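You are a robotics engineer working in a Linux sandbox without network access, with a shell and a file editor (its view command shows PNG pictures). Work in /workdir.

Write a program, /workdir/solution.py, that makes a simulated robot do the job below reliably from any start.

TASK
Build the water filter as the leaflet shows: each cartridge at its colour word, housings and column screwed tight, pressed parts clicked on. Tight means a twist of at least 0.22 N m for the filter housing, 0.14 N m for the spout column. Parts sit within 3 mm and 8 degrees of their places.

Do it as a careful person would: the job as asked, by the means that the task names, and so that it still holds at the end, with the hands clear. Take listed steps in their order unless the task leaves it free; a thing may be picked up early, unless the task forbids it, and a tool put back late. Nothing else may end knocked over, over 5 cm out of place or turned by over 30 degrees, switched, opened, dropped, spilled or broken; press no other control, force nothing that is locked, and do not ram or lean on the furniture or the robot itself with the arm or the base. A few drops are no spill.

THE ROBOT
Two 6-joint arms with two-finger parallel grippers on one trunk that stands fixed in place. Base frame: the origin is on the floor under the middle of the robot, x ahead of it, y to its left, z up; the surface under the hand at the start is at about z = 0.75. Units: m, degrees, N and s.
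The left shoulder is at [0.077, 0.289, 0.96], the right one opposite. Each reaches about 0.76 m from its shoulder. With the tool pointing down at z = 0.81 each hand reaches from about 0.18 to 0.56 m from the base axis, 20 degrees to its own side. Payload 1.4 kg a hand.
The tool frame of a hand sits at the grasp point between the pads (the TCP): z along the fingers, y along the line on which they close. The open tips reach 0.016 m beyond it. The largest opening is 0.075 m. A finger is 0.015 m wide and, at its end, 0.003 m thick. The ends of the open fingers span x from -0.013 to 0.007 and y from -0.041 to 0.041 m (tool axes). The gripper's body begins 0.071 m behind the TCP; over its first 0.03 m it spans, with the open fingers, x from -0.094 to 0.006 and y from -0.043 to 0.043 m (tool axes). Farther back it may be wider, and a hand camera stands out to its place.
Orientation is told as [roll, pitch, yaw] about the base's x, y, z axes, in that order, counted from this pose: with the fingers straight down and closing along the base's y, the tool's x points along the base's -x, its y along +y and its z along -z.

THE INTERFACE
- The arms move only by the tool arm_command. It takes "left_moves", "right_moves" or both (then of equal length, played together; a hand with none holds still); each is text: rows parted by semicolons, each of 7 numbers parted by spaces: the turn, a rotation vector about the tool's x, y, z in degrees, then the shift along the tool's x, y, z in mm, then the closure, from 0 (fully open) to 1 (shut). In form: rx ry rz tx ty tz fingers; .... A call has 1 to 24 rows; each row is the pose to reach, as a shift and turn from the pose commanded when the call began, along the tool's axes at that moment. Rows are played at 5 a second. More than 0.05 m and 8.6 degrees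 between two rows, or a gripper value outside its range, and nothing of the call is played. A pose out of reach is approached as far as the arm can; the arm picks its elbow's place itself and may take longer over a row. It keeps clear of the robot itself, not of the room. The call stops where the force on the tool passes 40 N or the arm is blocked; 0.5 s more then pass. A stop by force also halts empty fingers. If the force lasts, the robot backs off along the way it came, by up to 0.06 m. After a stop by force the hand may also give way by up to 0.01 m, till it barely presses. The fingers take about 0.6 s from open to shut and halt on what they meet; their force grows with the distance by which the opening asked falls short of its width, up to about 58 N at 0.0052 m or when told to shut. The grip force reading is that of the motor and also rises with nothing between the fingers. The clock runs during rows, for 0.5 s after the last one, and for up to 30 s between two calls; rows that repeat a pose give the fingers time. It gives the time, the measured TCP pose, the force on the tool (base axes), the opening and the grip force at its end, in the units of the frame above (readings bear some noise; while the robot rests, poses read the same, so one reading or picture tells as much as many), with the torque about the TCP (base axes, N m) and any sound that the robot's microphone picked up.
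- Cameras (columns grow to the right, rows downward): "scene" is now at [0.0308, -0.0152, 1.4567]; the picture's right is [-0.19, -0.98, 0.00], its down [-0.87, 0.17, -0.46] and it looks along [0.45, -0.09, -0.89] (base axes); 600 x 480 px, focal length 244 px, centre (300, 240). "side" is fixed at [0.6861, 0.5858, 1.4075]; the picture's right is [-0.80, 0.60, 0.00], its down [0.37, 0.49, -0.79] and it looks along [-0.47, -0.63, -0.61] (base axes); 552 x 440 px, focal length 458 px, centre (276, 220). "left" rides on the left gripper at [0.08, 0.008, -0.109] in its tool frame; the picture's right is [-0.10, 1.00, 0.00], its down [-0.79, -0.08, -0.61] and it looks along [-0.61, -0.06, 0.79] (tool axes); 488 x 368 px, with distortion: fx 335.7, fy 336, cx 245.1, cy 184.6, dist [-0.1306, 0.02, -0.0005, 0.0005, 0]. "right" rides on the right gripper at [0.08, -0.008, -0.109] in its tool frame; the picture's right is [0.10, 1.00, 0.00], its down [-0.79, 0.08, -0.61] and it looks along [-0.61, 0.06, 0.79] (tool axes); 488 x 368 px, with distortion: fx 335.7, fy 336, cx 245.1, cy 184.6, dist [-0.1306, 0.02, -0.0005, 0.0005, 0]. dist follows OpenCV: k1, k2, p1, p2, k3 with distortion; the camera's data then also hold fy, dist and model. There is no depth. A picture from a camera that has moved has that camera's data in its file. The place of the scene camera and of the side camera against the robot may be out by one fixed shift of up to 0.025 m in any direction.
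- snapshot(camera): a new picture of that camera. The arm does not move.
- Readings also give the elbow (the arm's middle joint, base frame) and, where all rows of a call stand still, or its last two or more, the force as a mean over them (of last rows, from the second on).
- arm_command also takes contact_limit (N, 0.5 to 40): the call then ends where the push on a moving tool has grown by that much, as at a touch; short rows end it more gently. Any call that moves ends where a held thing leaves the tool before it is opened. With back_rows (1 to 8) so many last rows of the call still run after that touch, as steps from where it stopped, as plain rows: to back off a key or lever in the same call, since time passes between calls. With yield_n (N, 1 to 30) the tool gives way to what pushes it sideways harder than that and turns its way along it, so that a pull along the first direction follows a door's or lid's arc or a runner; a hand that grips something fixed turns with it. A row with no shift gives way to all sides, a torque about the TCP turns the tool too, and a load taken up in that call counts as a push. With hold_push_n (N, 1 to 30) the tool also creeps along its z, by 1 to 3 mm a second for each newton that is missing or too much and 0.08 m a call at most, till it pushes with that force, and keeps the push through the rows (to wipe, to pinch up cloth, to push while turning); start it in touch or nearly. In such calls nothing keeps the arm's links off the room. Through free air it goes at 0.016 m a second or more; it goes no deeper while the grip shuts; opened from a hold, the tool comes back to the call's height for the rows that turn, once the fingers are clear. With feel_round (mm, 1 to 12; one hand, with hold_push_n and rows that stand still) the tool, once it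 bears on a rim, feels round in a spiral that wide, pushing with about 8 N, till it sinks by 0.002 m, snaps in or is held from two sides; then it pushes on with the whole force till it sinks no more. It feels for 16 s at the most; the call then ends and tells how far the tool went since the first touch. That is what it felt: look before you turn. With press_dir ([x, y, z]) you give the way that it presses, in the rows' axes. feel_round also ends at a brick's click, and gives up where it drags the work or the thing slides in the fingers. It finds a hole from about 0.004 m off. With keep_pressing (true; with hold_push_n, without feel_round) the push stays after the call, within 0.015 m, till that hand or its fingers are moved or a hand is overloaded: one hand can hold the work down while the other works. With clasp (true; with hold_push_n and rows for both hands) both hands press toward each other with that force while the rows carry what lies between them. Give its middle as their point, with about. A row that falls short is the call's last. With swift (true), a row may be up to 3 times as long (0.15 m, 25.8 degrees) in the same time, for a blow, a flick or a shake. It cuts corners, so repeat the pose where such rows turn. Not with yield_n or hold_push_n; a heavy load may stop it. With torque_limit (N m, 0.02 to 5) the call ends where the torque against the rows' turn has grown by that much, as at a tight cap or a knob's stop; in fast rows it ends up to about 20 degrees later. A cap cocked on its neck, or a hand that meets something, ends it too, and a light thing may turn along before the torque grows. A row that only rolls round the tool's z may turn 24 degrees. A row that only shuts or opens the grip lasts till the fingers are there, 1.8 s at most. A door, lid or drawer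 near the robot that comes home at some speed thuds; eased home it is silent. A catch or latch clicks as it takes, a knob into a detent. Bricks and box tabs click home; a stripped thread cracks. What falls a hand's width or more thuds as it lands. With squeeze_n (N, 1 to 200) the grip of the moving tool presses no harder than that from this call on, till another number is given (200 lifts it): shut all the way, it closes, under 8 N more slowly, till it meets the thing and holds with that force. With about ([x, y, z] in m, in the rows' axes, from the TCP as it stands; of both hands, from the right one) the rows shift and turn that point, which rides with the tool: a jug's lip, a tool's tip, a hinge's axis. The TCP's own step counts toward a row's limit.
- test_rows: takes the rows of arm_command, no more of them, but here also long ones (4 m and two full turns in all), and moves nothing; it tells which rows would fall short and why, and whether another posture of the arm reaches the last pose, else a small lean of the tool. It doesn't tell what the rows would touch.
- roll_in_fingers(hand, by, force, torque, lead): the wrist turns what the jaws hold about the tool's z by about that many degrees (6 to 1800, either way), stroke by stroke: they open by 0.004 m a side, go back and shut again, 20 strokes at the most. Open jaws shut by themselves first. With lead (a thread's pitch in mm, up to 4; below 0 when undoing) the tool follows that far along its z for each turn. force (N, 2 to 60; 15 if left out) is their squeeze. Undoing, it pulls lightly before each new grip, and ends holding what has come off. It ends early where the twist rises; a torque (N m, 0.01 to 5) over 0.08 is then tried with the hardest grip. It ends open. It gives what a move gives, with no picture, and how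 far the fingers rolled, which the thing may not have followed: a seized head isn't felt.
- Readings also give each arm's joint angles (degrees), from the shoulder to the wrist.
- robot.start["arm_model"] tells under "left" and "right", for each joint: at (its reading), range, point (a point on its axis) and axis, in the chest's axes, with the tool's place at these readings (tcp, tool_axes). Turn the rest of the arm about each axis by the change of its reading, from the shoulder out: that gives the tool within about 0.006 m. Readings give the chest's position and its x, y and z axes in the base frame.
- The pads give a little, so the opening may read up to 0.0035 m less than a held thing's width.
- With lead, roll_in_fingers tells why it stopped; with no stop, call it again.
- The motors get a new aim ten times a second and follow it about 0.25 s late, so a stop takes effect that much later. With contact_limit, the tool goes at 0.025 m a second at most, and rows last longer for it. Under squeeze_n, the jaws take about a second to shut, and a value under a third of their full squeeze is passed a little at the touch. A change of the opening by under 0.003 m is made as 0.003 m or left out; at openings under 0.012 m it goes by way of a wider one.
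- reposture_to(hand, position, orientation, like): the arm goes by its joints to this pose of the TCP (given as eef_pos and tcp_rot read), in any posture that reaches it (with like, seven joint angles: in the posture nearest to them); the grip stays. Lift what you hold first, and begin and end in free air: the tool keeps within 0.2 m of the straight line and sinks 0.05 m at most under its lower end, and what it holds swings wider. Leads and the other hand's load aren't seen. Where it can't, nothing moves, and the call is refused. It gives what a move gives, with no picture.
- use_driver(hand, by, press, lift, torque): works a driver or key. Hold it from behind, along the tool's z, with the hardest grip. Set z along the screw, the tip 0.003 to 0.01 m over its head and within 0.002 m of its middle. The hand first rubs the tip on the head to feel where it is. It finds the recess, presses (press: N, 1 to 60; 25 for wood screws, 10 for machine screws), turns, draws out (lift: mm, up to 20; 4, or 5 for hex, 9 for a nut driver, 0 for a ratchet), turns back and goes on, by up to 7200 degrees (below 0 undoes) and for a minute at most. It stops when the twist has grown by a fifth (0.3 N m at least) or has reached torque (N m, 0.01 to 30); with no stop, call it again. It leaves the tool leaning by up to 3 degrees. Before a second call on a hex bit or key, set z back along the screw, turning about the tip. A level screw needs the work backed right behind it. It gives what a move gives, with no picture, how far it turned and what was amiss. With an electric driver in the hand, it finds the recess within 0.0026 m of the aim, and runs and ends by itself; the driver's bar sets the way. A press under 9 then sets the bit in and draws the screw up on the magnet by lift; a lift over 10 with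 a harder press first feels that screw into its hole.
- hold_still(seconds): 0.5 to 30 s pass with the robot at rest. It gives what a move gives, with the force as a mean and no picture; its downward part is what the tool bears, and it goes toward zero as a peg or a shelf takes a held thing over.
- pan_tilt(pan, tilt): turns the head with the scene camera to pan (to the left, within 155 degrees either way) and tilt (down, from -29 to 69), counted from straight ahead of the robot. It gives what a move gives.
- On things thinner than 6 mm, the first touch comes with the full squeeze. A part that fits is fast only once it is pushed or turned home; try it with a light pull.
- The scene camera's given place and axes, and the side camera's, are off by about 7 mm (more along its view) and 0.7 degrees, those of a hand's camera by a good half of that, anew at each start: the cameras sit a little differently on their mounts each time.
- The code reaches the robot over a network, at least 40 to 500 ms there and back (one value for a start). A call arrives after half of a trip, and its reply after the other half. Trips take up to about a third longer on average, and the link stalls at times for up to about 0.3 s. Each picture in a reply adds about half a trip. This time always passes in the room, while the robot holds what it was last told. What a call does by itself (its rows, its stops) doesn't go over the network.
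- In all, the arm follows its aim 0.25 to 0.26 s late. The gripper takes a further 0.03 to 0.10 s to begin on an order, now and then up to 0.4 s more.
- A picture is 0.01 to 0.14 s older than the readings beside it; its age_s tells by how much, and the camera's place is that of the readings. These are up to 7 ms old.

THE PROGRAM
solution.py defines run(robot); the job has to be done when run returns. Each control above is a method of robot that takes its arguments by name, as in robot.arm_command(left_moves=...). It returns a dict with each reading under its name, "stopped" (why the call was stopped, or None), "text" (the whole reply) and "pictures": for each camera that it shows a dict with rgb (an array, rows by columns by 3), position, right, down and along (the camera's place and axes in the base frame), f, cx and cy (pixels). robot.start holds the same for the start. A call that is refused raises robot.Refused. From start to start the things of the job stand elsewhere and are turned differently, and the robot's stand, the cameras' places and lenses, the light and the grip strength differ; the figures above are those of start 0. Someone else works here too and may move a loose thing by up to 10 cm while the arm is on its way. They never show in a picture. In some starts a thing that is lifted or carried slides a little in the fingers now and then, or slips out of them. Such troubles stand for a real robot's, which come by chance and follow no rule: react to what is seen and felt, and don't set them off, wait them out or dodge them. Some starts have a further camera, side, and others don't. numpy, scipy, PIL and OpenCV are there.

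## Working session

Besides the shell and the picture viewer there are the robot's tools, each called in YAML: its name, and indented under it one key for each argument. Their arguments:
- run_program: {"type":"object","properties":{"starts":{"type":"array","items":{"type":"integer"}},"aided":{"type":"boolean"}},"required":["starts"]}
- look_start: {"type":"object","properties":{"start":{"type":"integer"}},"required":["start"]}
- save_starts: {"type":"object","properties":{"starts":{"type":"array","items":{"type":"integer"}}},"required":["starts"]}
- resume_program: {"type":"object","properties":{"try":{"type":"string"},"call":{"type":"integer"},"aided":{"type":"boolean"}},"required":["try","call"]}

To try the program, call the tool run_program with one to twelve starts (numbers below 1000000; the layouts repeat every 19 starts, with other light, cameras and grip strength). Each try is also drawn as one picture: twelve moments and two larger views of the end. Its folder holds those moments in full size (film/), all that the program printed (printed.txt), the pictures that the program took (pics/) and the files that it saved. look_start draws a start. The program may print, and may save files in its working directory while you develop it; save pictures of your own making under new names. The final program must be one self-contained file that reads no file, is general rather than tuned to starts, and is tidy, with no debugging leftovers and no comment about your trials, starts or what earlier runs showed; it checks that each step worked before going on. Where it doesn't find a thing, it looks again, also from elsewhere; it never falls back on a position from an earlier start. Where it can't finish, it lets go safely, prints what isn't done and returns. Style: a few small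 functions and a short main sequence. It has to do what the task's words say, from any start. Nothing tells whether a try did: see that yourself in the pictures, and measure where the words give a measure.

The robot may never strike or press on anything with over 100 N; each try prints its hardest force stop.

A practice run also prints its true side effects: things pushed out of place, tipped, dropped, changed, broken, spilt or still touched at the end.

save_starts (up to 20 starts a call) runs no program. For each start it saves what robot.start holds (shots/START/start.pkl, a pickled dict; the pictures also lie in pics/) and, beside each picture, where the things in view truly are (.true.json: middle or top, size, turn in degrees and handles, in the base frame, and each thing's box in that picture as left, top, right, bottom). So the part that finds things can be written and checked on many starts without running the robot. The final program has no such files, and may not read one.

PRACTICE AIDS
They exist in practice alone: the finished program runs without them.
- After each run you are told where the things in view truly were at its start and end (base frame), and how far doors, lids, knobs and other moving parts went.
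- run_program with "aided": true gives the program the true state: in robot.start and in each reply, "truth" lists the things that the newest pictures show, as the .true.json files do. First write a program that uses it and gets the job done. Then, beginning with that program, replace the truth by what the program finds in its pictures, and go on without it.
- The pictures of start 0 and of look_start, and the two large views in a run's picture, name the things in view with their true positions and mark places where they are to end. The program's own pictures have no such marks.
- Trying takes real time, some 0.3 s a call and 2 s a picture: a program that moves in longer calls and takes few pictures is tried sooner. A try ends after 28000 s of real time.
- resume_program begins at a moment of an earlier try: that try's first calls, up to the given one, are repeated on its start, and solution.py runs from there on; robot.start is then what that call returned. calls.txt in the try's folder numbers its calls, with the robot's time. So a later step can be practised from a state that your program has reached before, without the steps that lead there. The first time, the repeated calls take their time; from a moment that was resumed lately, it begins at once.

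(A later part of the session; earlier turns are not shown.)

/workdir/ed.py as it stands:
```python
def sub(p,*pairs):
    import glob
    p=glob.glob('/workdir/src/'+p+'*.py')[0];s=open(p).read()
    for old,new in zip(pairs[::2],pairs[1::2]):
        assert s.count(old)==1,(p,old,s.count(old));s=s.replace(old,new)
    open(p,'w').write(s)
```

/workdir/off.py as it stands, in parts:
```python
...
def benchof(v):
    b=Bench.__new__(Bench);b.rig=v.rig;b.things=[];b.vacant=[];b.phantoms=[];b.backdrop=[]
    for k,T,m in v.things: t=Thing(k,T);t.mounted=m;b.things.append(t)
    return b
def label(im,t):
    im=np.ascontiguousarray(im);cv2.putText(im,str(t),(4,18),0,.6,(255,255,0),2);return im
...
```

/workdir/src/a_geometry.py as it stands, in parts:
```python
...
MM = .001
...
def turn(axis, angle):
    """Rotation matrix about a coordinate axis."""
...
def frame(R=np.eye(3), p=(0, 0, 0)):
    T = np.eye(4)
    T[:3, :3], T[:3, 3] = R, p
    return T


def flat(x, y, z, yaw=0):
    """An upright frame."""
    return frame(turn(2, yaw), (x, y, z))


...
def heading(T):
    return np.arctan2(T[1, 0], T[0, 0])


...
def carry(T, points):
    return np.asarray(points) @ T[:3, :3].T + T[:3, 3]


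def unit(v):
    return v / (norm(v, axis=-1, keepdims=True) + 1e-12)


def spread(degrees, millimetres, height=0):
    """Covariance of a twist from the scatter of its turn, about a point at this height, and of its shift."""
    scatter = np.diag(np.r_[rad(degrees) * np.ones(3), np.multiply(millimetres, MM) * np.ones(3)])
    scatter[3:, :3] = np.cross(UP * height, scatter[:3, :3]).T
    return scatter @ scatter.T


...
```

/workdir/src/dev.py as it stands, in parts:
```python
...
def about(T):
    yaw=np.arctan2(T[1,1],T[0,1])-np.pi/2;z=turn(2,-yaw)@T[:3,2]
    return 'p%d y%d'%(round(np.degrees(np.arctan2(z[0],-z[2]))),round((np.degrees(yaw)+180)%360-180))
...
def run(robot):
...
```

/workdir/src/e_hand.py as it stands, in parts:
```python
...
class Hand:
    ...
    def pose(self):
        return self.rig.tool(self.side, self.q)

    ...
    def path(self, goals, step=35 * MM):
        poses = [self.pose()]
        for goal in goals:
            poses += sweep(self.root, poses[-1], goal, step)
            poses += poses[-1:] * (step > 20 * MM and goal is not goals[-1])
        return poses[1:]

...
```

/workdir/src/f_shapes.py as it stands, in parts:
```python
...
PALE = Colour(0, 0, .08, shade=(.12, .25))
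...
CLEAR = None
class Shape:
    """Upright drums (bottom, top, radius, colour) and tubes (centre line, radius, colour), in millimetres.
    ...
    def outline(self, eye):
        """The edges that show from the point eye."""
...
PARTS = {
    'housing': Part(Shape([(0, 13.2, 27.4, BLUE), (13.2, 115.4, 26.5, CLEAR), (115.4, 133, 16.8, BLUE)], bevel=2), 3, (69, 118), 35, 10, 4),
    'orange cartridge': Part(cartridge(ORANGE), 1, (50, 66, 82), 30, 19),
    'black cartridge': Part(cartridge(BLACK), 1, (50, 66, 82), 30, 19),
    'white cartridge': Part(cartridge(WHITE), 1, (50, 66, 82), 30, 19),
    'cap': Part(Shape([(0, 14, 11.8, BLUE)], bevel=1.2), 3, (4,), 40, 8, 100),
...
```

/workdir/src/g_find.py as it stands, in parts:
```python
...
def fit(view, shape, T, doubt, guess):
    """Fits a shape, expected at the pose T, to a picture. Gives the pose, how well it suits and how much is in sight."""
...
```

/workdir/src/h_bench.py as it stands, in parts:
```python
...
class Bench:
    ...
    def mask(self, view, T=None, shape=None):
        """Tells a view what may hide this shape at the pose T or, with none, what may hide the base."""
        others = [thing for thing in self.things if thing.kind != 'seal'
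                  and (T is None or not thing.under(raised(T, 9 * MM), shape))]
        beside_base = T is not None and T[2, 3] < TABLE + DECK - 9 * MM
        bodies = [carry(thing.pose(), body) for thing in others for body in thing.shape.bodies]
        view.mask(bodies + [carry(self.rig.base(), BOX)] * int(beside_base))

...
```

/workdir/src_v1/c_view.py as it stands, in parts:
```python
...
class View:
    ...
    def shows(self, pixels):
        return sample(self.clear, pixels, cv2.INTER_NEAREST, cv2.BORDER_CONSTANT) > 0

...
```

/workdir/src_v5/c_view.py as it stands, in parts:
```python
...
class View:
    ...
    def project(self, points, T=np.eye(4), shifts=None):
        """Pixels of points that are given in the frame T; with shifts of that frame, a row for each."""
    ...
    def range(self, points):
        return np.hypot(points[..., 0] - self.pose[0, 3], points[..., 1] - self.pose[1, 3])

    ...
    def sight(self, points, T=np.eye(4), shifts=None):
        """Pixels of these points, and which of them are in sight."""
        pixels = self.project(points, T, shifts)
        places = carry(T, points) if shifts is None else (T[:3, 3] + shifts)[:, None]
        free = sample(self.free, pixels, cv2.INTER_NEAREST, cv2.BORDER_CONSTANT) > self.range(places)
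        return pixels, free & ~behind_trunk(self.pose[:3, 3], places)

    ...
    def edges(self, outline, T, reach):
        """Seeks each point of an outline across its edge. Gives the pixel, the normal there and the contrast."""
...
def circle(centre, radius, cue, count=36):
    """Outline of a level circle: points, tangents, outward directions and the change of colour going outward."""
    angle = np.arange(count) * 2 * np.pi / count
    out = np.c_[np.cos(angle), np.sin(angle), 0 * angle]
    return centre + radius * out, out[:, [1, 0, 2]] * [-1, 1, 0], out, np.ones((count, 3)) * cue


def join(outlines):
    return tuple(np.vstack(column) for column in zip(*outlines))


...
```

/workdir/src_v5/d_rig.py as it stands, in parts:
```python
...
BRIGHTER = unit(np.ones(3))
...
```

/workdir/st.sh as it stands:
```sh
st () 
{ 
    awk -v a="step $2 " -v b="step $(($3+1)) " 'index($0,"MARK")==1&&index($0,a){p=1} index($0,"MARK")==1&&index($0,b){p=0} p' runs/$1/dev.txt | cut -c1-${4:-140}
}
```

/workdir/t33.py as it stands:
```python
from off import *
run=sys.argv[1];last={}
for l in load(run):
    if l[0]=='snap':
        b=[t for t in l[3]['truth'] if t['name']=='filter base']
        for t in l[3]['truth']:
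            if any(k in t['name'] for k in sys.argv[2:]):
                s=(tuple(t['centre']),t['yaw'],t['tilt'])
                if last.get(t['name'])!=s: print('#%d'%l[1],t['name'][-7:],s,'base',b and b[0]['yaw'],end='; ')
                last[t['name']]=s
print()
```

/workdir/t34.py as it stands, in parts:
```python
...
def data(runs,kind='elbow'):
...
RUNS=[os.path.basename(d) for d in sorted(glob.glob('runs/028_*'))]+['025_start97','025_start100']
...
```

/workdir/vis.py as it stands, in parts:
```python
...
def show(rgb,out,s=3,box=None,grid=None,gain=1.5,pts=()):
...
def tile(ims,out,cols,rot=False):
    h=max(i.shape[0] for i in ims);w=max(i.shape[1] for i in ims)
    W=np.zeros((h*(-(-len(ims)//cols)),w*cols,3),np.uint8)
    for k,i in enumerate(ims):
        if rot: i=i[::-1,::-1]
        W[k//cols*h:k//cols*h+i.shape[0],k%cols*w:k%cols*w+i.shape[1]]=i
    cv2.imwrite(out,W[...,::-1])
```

View /workdir/v/a.png

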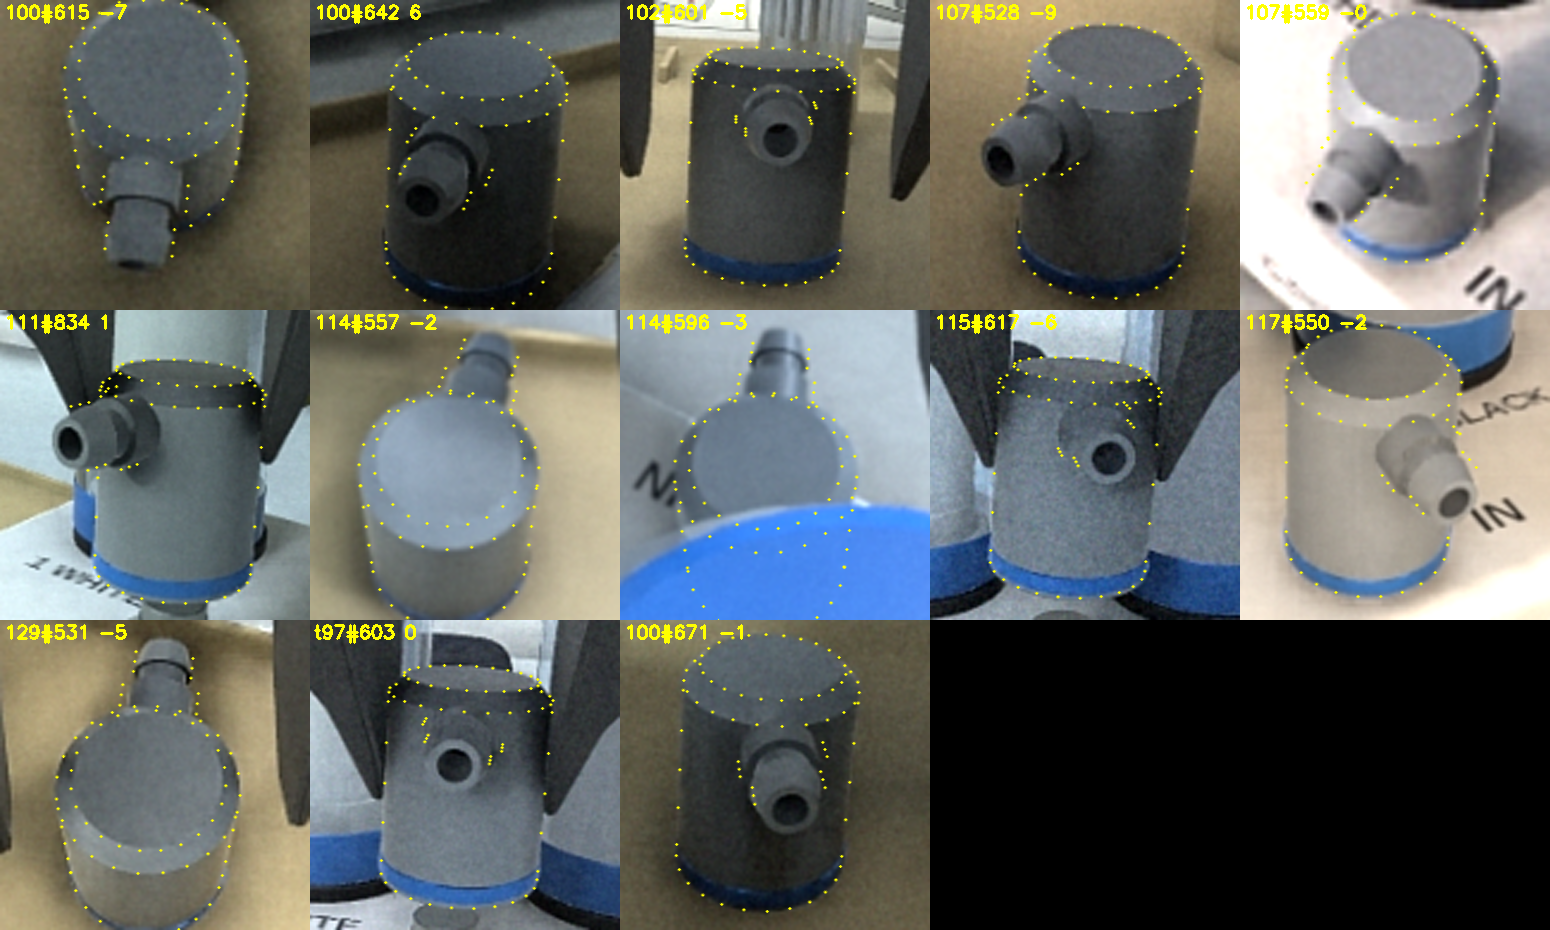

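```bash
cd /workdir; cat > t35.py <<'E'
from t34 import *
from scipy.optimize import minimize
V=data(RUNS)
def ring(x,z,r,cue,n=12):
    p,a,o,c=circle(np.zeros(3),r*MM,cue,n);R=turn(1,np.pi/2);return p@R.T+np.array([x,0,z])*MM,a@R.T,o@R.T,c
def score(v,lines,T,s):
    px,nm,con=v.edges(lines,T,3);m=((v.project(lines[0],T)-px)*nm).sum(1);ok=np.isfinite(con)
    return (np.minimum(con/.3,1)*np.exp(-(m/s)**2))[ok].sum()/(ok.sum()+1)
F=[v for v in V if (e:=unit(carry(inv(v.Tt),v.pose[:3,3])-[.03,0,.03]))[0]>.5];print(len(F))
def tot(p,s): return -np.mean([max(score(v,ring(*p,BRIGHTER),v.Tt@flat(0,0,0,rad(a)),s) for a in(-2,0,2)) for v in F[::2]])
best=min(((tot((x,z,2.2),1.5),x,z) for x in np.arange(28,35,1.) for z in np.arange(26,32,1.)));print(best)
r=minimize(tot,[best[1],best[2],2.2],args=(1,),method='Nelder-Mead',options=dict(maxfev=80,initial_simplex=np.array([best[1],best[2],2.2])+np.r_[np.zeros((1,3)),np.eye(3)*.4]));print(r.x,r.fun)
z=r.x[1]
for x in range(15,32):
    row=[]
    for rr in np.arange(3.4,6.6,.3):
        sh=Shape([(0,34,14.5,CLEAR)],[([(x-.2,0,z),(x+.2,0,z)],rr,PALE)]);sc=[]
        for v in V[::2]:
            l=sh.outline(carry(inv(v.Tt),v.pose[:3,3]))
            if len(l[0]): sc.append(score(v,l,v.Tt,1))
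        row.append(np.mean(sc))
    print(x,(np.array(row)*100).round().astype(int),'r %.1f'%(3.4+.3*np.argmax(row)))
E
python3 t35.py
```

```text
41
(np.float64(-0.6501841549484488), np.float64(28.0), np.float64(29.0))
[27.86 28.94  2.5 ] -0.6640691807048482
15 [13 10  8 10 14 21 26 30 32 23 12] r 5.8
16 [15 15 13 12 13 21 25 31 32 24 12] r 5.8
17 [15 16 16 16 15 20 26 27 29 22 15] r 5.8
18 [13 17 16 15 15 21 29 33 28 19  9] r 5.5
19 [12 18 21 23 22 23 25 30 25 17  9] r 5.5
20 [11 17 21 21 26 28 25 24 20 12  6] r 4.9
21 [13 16 19 22 28 31 28 22 14  6  3] r 4.9
22 [12 14 17 21 28 33 28 18  9  4  3] r 4.9
23 [10 11 13 18 28 35 35 24 13  6  3] r 4.9
24 [ 9  9 11 17 29 38 36 26 13  5  3] r 4.9
25 [ 7 10 16 26 34 39 30 17  7  4  4] r 4.9
26 [12 16 22 27 32 32 21 10  5  2  3] r 4.9
27 [13 22 33 33 31 23 12  5  3  3  5] r 4.0
28 [13 21 30 29 22 13  6  3  4  6  6] r 4.0
29 [14 17 24 20 14  9  5  5  6  7  9] r 4.0
30 [15 18 19 14 11  8  7  6  6  6  6] r 4.0
31 [12 12 13 12 10  8  7  8  6  5  8] r 4.0
```

```bash
cd /workdir; cat > /tmp/e6.py <<'E'
import sys;sys.path.insert(0,'/workdir')
from ed import sub
sub('f_','''    The uppermost drum may have a bevel."""

    def __init__(self, drums=(), tubes=(), bevel=0):
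''','''    The uppermost drum may have a bevel, and the last tube a dark bore at its end."""

    def __init__(self, drums=(), tubes=(), bevel=0, bore=0):
        self.bore = bore * MM
''','''        return shape

    def visible''','''        return shape

    def front(self):
        """The same shape, of which only the nozzle or hook shows."""
        shape = copy.copy(self)
        shape.drums = [(*drum[:3], CLEAR) for drum in self.drums]
        return shape

    def visible''','''        outline = join(lines)
        shown = self.visible(outline[0], eye)
        return tuple(column[shown] for column in outline)
''','''        outline = join(lines)
        shown = self.visible(outline[0], eye)
        outline = tuple(column[shown] for column in outline)
        if self.bore and unit(eye - self.tubes[-1][0][-1])[0] > .3:
            points, along, out, cue = circle(0, self.bore, BRIGHTER, 12)
            outline = join([outline, (points[:, ::-1] + self.tubes[-1][0][-1], along[:, ::-1], out[:, ::-1], cue)])
        return outline
''','''[([(x, 0, 30) for x in (16, 18, 20)], 6.5, PALE), ([(x, 0, 30) for x in (23, 25, 27)], 5, PALE)]),''',
'''[([(x, 0, 29) for x in xs], radius, PALE) for xs, radius in (((16, 18), 5.6), ((22, 23.5, 25), 4.9), ((27, 27.9), 4.1))],
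                        bore=2.5),''')
sub('g_','''def agreement(''','''def fine_heading(view, shape, T, doubt):
    """The pose T, turned so that the shape's nozzle or hook is met best. Doubt is how far off T may be, in degrees."""
    def turned(degrees):
        return frame(p=T[:3, 3]) @ flat(0, 0, 0, rad(degrees)) @ frame(T[:3, :3])

    angles, front = np.arange(-2 * doubt, 2 * doubt + 1, 1.5), shape.front()
    scores = [agreement(view, front, turned(degrees))[0] * np.exp(-(degrees / doubt) ** 2 / 16) for degrees in angles]
    scores = np.convolve(scores, (1, 2, 1), 'same')
    near = (abs(angles - angles[scores.argmax()]) < 5) * np.maximum(scores - .7 * scores.max(), 1e-9)
    return turned(angles @ near / near.sum())


def agreement(''')
E
python3 /tmp/e6.py; cat > t36.py <<'E'
from t34 import *
V=data(RUNS);sh=PARTS['elbow'].shape;E=[]
for v in V:
    b=benchof(v);b.mask(v,v.T,sh);row=[]
    for off in(0,12,-12):
        T=fine_heading(v,sh,v.Tt@flat(0,0,0,rad(off)),12);row.append(np.degrees(heading(inv(v.Tt)@T)))
    T2=fit(v,sh,T,spread((.5,.5,3),(1,1,1)),T)[0];row.append(np.degrees(heading(inv(v.Tt)@T2)))
    E.append(row);e=unit(carry(inv(v.Tt),v.pose[:3,3])-[0,0,.03])
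    if abs(np.array(row)).max()>2.5: print(v.run[-3:],v.n,'held' if v.held else '',e,np.round(row,1),'%.2f'%agreement(v,sh.front(),T)[0],'d%.2f'%norm(v.pose[:3,3]-T[:3,3]))
print(np.std(E,0),np.mean(E,0),np.median(np.abs(E),0))
E
python3 t36.py
```

```text
100 628  [ 0.47 -0.07  0.88] [-0.9 12.5 -0.9 -0.8] 0.58 d0.20
100 631 held [0.57 0.04 0.82] [-21.6  35.4 -21.6 -21.7] 0.25 d0.16
111 834 held [0.8  0.56 0.23] [-2.6 -2.8 -2.8 -2.1] 0.58 d0.15
129 515 held [0.71 0.12 0.69] [-18.1  19.5 -18.  -18.4] 0.32 d0.16
100 661 held [0.59 0.06 0.81] [-21.7  -9.7 -33.7 -33.7] 0.00 d0.16
[4.41 5.45 5.41 5.43] [-1.13  0.75 -1.36 -1.33] [0.71 0.71 0.75 0.66]
```

```bash
cd /workdir; python3 - <<'E'
from t34 import *
V=[v for v in data(['028_start100','028_start129','025_start100']) if v.n in(628,631,515,661)];sh=PARTS['elbow'].shape;ims=[]
for v in V:
    l=sh.outline(carry(inv(v.Tt),v.pose[:3,3]))[0];px,seen=v.sight(l,v.Tt)
    ims.append(label(show(v.raw,None,.8,gain=260/np.percentile(v.raw,97),pts=[(px[seen],(255,255,0)),(px[~seen],(255,0,0))])[::-1,::-1],f'{v.run[-3:]}#{v.n} '+about(v.tool)))
tile(ims,'v/a.png',4)
E
```

```text
(no output)
```

View /workdir/v/a.png

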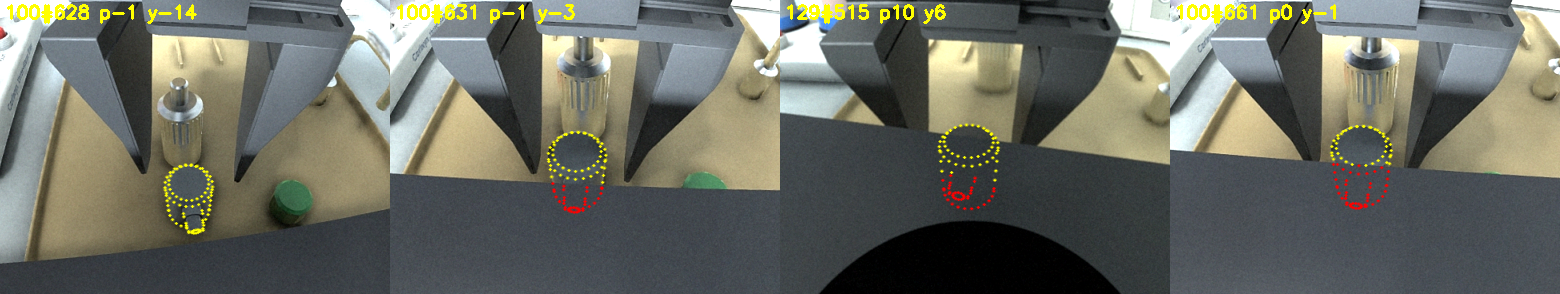

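```bash
cd /workdir; . ./st.sh; st 028_start100 15 16 170 | grep -v "peck\|offset\|base True" | head -70; python3 t33.py 028_start100 column | cut -c1-600
```

```text
MARK 612 t=1218 step 15 elbow cpu 96
  plan elbow [ 222. -248.  754.] 12.8 right RELAY p0 y0 p0 y-45 level 14
   #613 1226s   {'right hand out of reach, approached as far as the arm can': "row 24 (row 24: the arm would meet the robot's body; short by 0.02 m and 1.0 degrees)"}
   #614 1227s   {'right hand out of reach, approached as far as the arm can': "row 1 (row 1: the arm would meet the robot's body; short by 0.023 m and 1.0 degrees)"}
    #615 fit elbow  q 0.59 seen 1.00 [-0. -0. -7.] [-3.3 -0.8  0.3] z 754.0
   #616 1228s   {'right hand out of reach, approached as far as the arm can': "row 1 (row 1: the arm would meet the robot's body; short by 0.007 m and 1.0 degrees)"}
   #617 1229s   {'right hand out of reach, approached as far as the arm can': "row 1 (row 1: the arm would meet the robot's body; short by 0.007 m and 1.0 degrees)"}
    #618 fit elbow  q 0.59 seen 1.00 [ 0.  -0.1  2.9] [-0.2  0.2  0.7] z 754.4
   #619 1230s   {'right hand out of reach, approached as far as the arm can': "row 1 (row 1: the arm would meet the robot's body; short by 0.007 m and 1.0 degrees)"}
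   at grasp [ -0.2   0.6  -4.1  -0.1   0.8 -60.7]
   width 45.6 of 29.0
  MISHAP the fingers missed the elbow
  plan elbow [ 219. -248.  754.] 17.4 right RELAY p0 y-14 p0 y35 level 22
    #628 fit elbow  q 0.59 seen 1.00 [-0.  -0.1 11.1] [ 0.2 -0.1 -0.3] z 753.4
    #631 fit elbow  q 0.55 seen 0.71 [ 0.1 -0.1 -0.1] [-0.3  0.7 -1.1] z 752.6
   at grasp [ 0.5  0.6  0.1  1.5 -2.1  0.4]
   width 27.6 of 29.0
   lag 1.3
   #634 1252s   {'right hand out of reach, approached as far as the arm can': "row 1 (row 1: the arm would meet the robot's body; short by 0.02 m and 0.0 degrees)"}
    #635 fit elbow held q 0.63 seen 0.74 [ 0.5 -0.5 -7.4] [-0.2  0.1 -0.9] z 785.3
    #635 fit elbow held q 0.63 seen 0.74 [ 0.5 -1.  -7.2] [-0.2  0.1 -1.1] z 785.1
   put down [-0.4  0.1  0.2 -1.6 -0.1 -0.8]
  plan elbow [ 303. -186.  754.] 4.9 right direct p41 y55 p41 y103 level 22
    #642 fit elbow  q 0.55 seen 0.32 [-0.   0.   6.8] [ 0.3 -1.   0.1] z 753.8
    #645 fit elbow  q 0.00 seen 0.00 [0. 0. 0.] [0. 0. 0.] z 753.7
   at grasp [0.1 0.2 0.2 0.2 0.5 0.1]
   width 27.3 of 29.0
   lag -1.4
    #649 fit elbow held q 0.72 seen 0.72 [ -0.1  -0.5 -11.8] [-0.7  0.8 -0.7] z 811.6
    #649 fit elbow held q 0.72 seen 0.72 [ -0.   -0.6 -12. ] [-0.6  0.7 -0.7] z 811.6
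    #651 fit elbow held q 0.70 seen 0.72 [ 0.2  0.2 -0.9] [0.1 0.1 0. ] z 812.1
    #651 fit elbow held q 0.70 seen 0.70 [ 0.1  0.4 -7.7] [0.1 0.2 0.1] z 812.2
    pushed [-0.2  0.3  0.1 -1.7 -0.6 -0. ]
    push 8 [0, 0] -1.2  [0.8, -0.7, 9.9] [-0.08, 0.05, -0.03]
    push 12 [0, 0] -1.7  [0.1, -1.2, 14.0] [0.02, 0.06, -0.02]
   #669 1310s   {'heard': 'snap'}
    push 16 [0, 0] -3.3 snap [0.1, 1.4, 18.3] [-0.17, 0.16, 0.01]
    eased [-0.3  0.3 -0.1 -1.8 -0.4 -0.7]
    #674 fit elbow  q 0.70 seen 1.00 [ 0.2 -0.6  0.2] [-0.7  1.1 -0.4] z 779.6
MARK 674 t=1316 step 16 column cpu 108
  plan column [ 270. -248.  754.] 4.3 right direct p34 y59 p34 y107 level 42
    #676 fit column  q 0.16 seen 0.78 [ 0.1 -0.  -0. ] [ 13.3 -13.9  -0.6] z 753.1
    #678 fit column  q 0.34 seen 1.00 [ 0. -0. -0.] [4.3 3.9 0.6] z 754.3
    #682 fit column  q 0.41 seen 1.00 [0.  0.1 0. ] [ 1.5  3.  -1.2] z 752.5
   at grasp [-0.2  0.2  0.6  1.8  0.4 -0.1]
   width 0.0 of 29.6
  MISHAP the fingers missed the column
  plan column [ 276. -241.  752.] 5.0 right direct p34 y-60 p34 y107 level 42
    #694 fit column  q 0.06 seen 0.81 [-0.1 -0.   0. ] [ 9.  10.5 -0.8] z 752.9
    #696 fit column  q 0.37 seen 1.00 [ 0.   0.1 -0. ] [14.6 -1.7  0.1] z 753.8
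  plan column [ 291. -242.  754.] 4.7 right direct p41 y-61 p41 y92 level 34
    #699 fit column  q 0.06 seen 0.76 [ 0. -0.  0.] [-6.1  7.7 -2.2] z 751.5
    #702 fit column  q 0.31 seen 1.00 [ 0. -0.  0.] [5.5 5.  0.8] z 754.5
    #704 fit column  q 0.26 seen 0.99 [-0.1 -0.1 -0. ] [-5.4 14.2 -0.8] z 752.9
    #706 fit column  q 0.34 seen 1.00 [ 0.1 -0.1  0. ] [ 2.9 -5.8 -1.6] z 752.1
    #711 fit column  q 0.24 seen 1.00 [-0.  0. -0.] [ 3.6 -2.8 -0.7] z 753.0
   at grasp [-0.   0.2  0.1 -0.8 -0.8 -0.1]
   width 0.0 of 29.6
  MISHAP the fingers missed the column
  plan column [ 294. -248.  752.] 6.3 right direct p34 y-77 p34 y107 level 42
    #721 fit column  q 0.07 seen 0.81 [-0.1 -0.  -0. ] [ 8.5  7.  -0.4] z 753.3
    #724 fit column  q 0.34 seen 1.00 [0.  0.1 0. ] [ 2.2 10.7  0.3] z 754.0
  plan column [ 296. -237.  754.] 6.5 right direct p34 y45 p34 y107 level 42
    #726 fit column  q 0.15 seen 0.80 [ 0.  -0.1  0. ] [ -2.6 -12.3  -1.4] z 752.3
    #728 fit column  q 0.36 seen 1.00 [-0.1  0.1  0. ] [ 1.7 -0.  -0.1] z 753.6
    #732 fit column  q 0.33 seen 1.00 [-0.   0.1  0. ] [-1.  -3.   0.9] z 754.6
   at grasp [ 0.1  0.1  0.   0.5 -0.5 -0.2]
   width 0.0 of 29.6
  MISHAP the fingers missed the column
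  plan column [ 298. -237.  754.] 6.5 right direct p34 y-75 p34 y107 level 42
```

```bash
cd /workdir; . ./st.sh; st 028_start106 1 2 170 | head -90
```

```text
MARK 78 t=150 step 1 seal cpu 42
  plan seal [ 426. -248.  759.] 0.8 right direct p10 y68 p10 y30 level 0
    #81 fit seal  q 0.70 seen 0.92 [-1.  -1.1  0. ] [-4.7  5.2  2.2] z 760.9
   at grasp [-0.7  0.5 -0.   2.4  1.9  1.9]
   width 4.4 of 4.3
   lag 0.4
    #87 fit seal held q 0.65 seen 0.74 [-2.5 -0.1  0.3] [-0.9  0.6  1.6] z 812.3
    #87 fit seal held q 0.66 seen 0.74 [-2.   0.4 -0.3] [-1.4  0.5  2.4] z 813.1
    base True [ 0.  -0.3 -0.1]
    release [ 0.1  0.2  0.5 -1.6  0.8  3.7]
    truth (18, [0.777, 0.805])
    base True [-0.2  1.8  1.8]
    seal flat 0.65 hang 0.97 255
    pinch right p20 y75
    width 8.9 [-0.1  0.1  0.1  0.8  0.2  0.4] (17, [0.779, 0.802])
    width 6.7 [-2.6  2.1  2.2  5.5 10.8 -9.3] (6, [0.781, 0.794])
    base False [ 0. -0.  0.]
    seal flat 0.34 hang 0.52 165
    pinch left p20 y-15
    width 0.0 [-0.2 -0.1 -0.   0.5 -1.1 -0.4] (0, [0.78, 0.785])
    width 0.0 [ -0.5   0.1  -0.   -7.8  -1.  -20.5] (0, [0.78, 0.785])
    base False [ 0. -0.  0.]
    seal flat 0.15 hang 0.33 30
    base False [ 0. -0.  0.]
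    seal flat 0.11 hang 0.17 15
    base False [ 0. -0.  0.]
    seal flat 0.15 hang 0.38 30
    base False [ 0. -0.  0.]
    seal flat 0.13 hang 0.15 15
  MISHAP the seal did not lie down round its collar
  MISSING seal 0.06 [ 362.5 -165.   758.7]
  plan seal [ 402. -337.  759.] 0.8 right direct p10 y-66 p10 y30 level 0
    #131 fit seal  q 0.72 seen 0.89 [0.4 0.7 0. ] [-1.3  1.9  2.4] z 761.1
   at grasp [ 0.5  0.3  0.1  2.5 -2.4  1.7]
   width 4.4 of 4.3
   lag 0.7
    #137 fit seal held q 0.64 seen 0.69 [-2.2  1.2 -0.8] [-1.5 -2.   1.2] z 811.0
    #137 fit seal held q 0.65 seen 0.67 [-2.2  1.1 -2.9] [-1.7 -2.4  1.6] z 811.4
    base False [ 0. -0.  0.]
    base True [-0.3  1.  -3.9]
    #141 fit seal held q 0.65 seen 0.68 [ 0.2 -0.3 -0.4] [-0.2 -0.5  0.7] z 810.1
    #141 fit seal held q 0.65 seen 0.67 [ 0.7 -0.2  5.9] [-0.3 -0.7  1. ] z 810.5
    base False [-0.  0. -0.]
    release [ 0.  -0.4 -0.   1.7 -0.1  5.3]
    truth (23, [0.777, 0.809])
    base False [-0.  0. -0.]
    seal flat 0.63 hang 0.85 135
    pinch left p20 y-46
    width 3.0 [  1.7  -0.4   1.4  -2.9 -10.  -10.7] (23, [0.777, 0.809])
    width 0.0 [  0.5  -0.6   0.9  -9.7  -5.9 -31.8] (23, [0.777, 0.809])
    base False [-0.  0. -0.]
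    seal flat 0.68 hang 0.97 120
    pinch left p20 y-61
    width 0.0 [ 1.7  0.8  0.   0.9 -5.  -4.6] (23, [0.777, 0.809])
    width 0.0 [  1.2   0.9  -0.1  -6.6  -2.4 -26.2] (23, [0.777, 0.809])
    base False [-0.  0. -0.]
    seal flat 0.65 hang 0.95 90
    pinch left p20 y-91
    width 0.0 [ 0.5 -0.5  0.  -2.8 -2.5 -4. ] (26, [0.778, 0.811])
    width 0.0 [  0.8  -0.2   0.4 -10.8  -2.4 -25.3] (23, [0.78, 0.806])
    base False [-0.  0. -0.]
    seal flat 0.56 hang 0.79 240
    pinch right p20 y59
    width 0.0 [  0.5  -0.   -0.1  -5.5  -1.1 -12.7] (30, [0.789, 0.822])
    width 0.0 [  0.6  -0.1  -0.2 -16.   -2.1 -37.7] (0, [0.78, 0.785])
  MISHAP the seal did not lie down round its collar
    base True [-3.5  0.5 -5. ]
    seal flat 0.96 hang 0.87 0
MARK 181 t=397 step 2 seal cpu 49
  MISSING seal 0.05 [ 290.5 -171.   758.7]
  plan seal [ 436. -422.  759.] 0.6 right direct p20 y-78 p20 y40 level 0
    #194 fit seal  q 0.66 seen 0.93 [-1.5  0.3  0. ] [-1.8  1.8  3.7] z 762.4
   at grasp [ 0.5  0.1 -0.1  1.  -1.2  0.4]
   width 4.1 of 4.3
   lag 1.0
    #201 fit seal held q 0.61 seen 0.69 [-2.5 -1.   0.8] [-0.3 -2.1  2.5] z 811.9
    #201 fit seal held q 0.67 seen 0.68 [-1.  -0.5  2.8] [-0.7 -3.6  3.8] z 813.3
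    base True [ 0.   0.  -0.6]
    release [-0.1 -0.6 -0.1  2.6 -0.6  3.9]
    truth (16, [0.779, 0.801])
    base True [-0.   0.4  0.8]
    seal flat 0.95 hang 0.94 240
```

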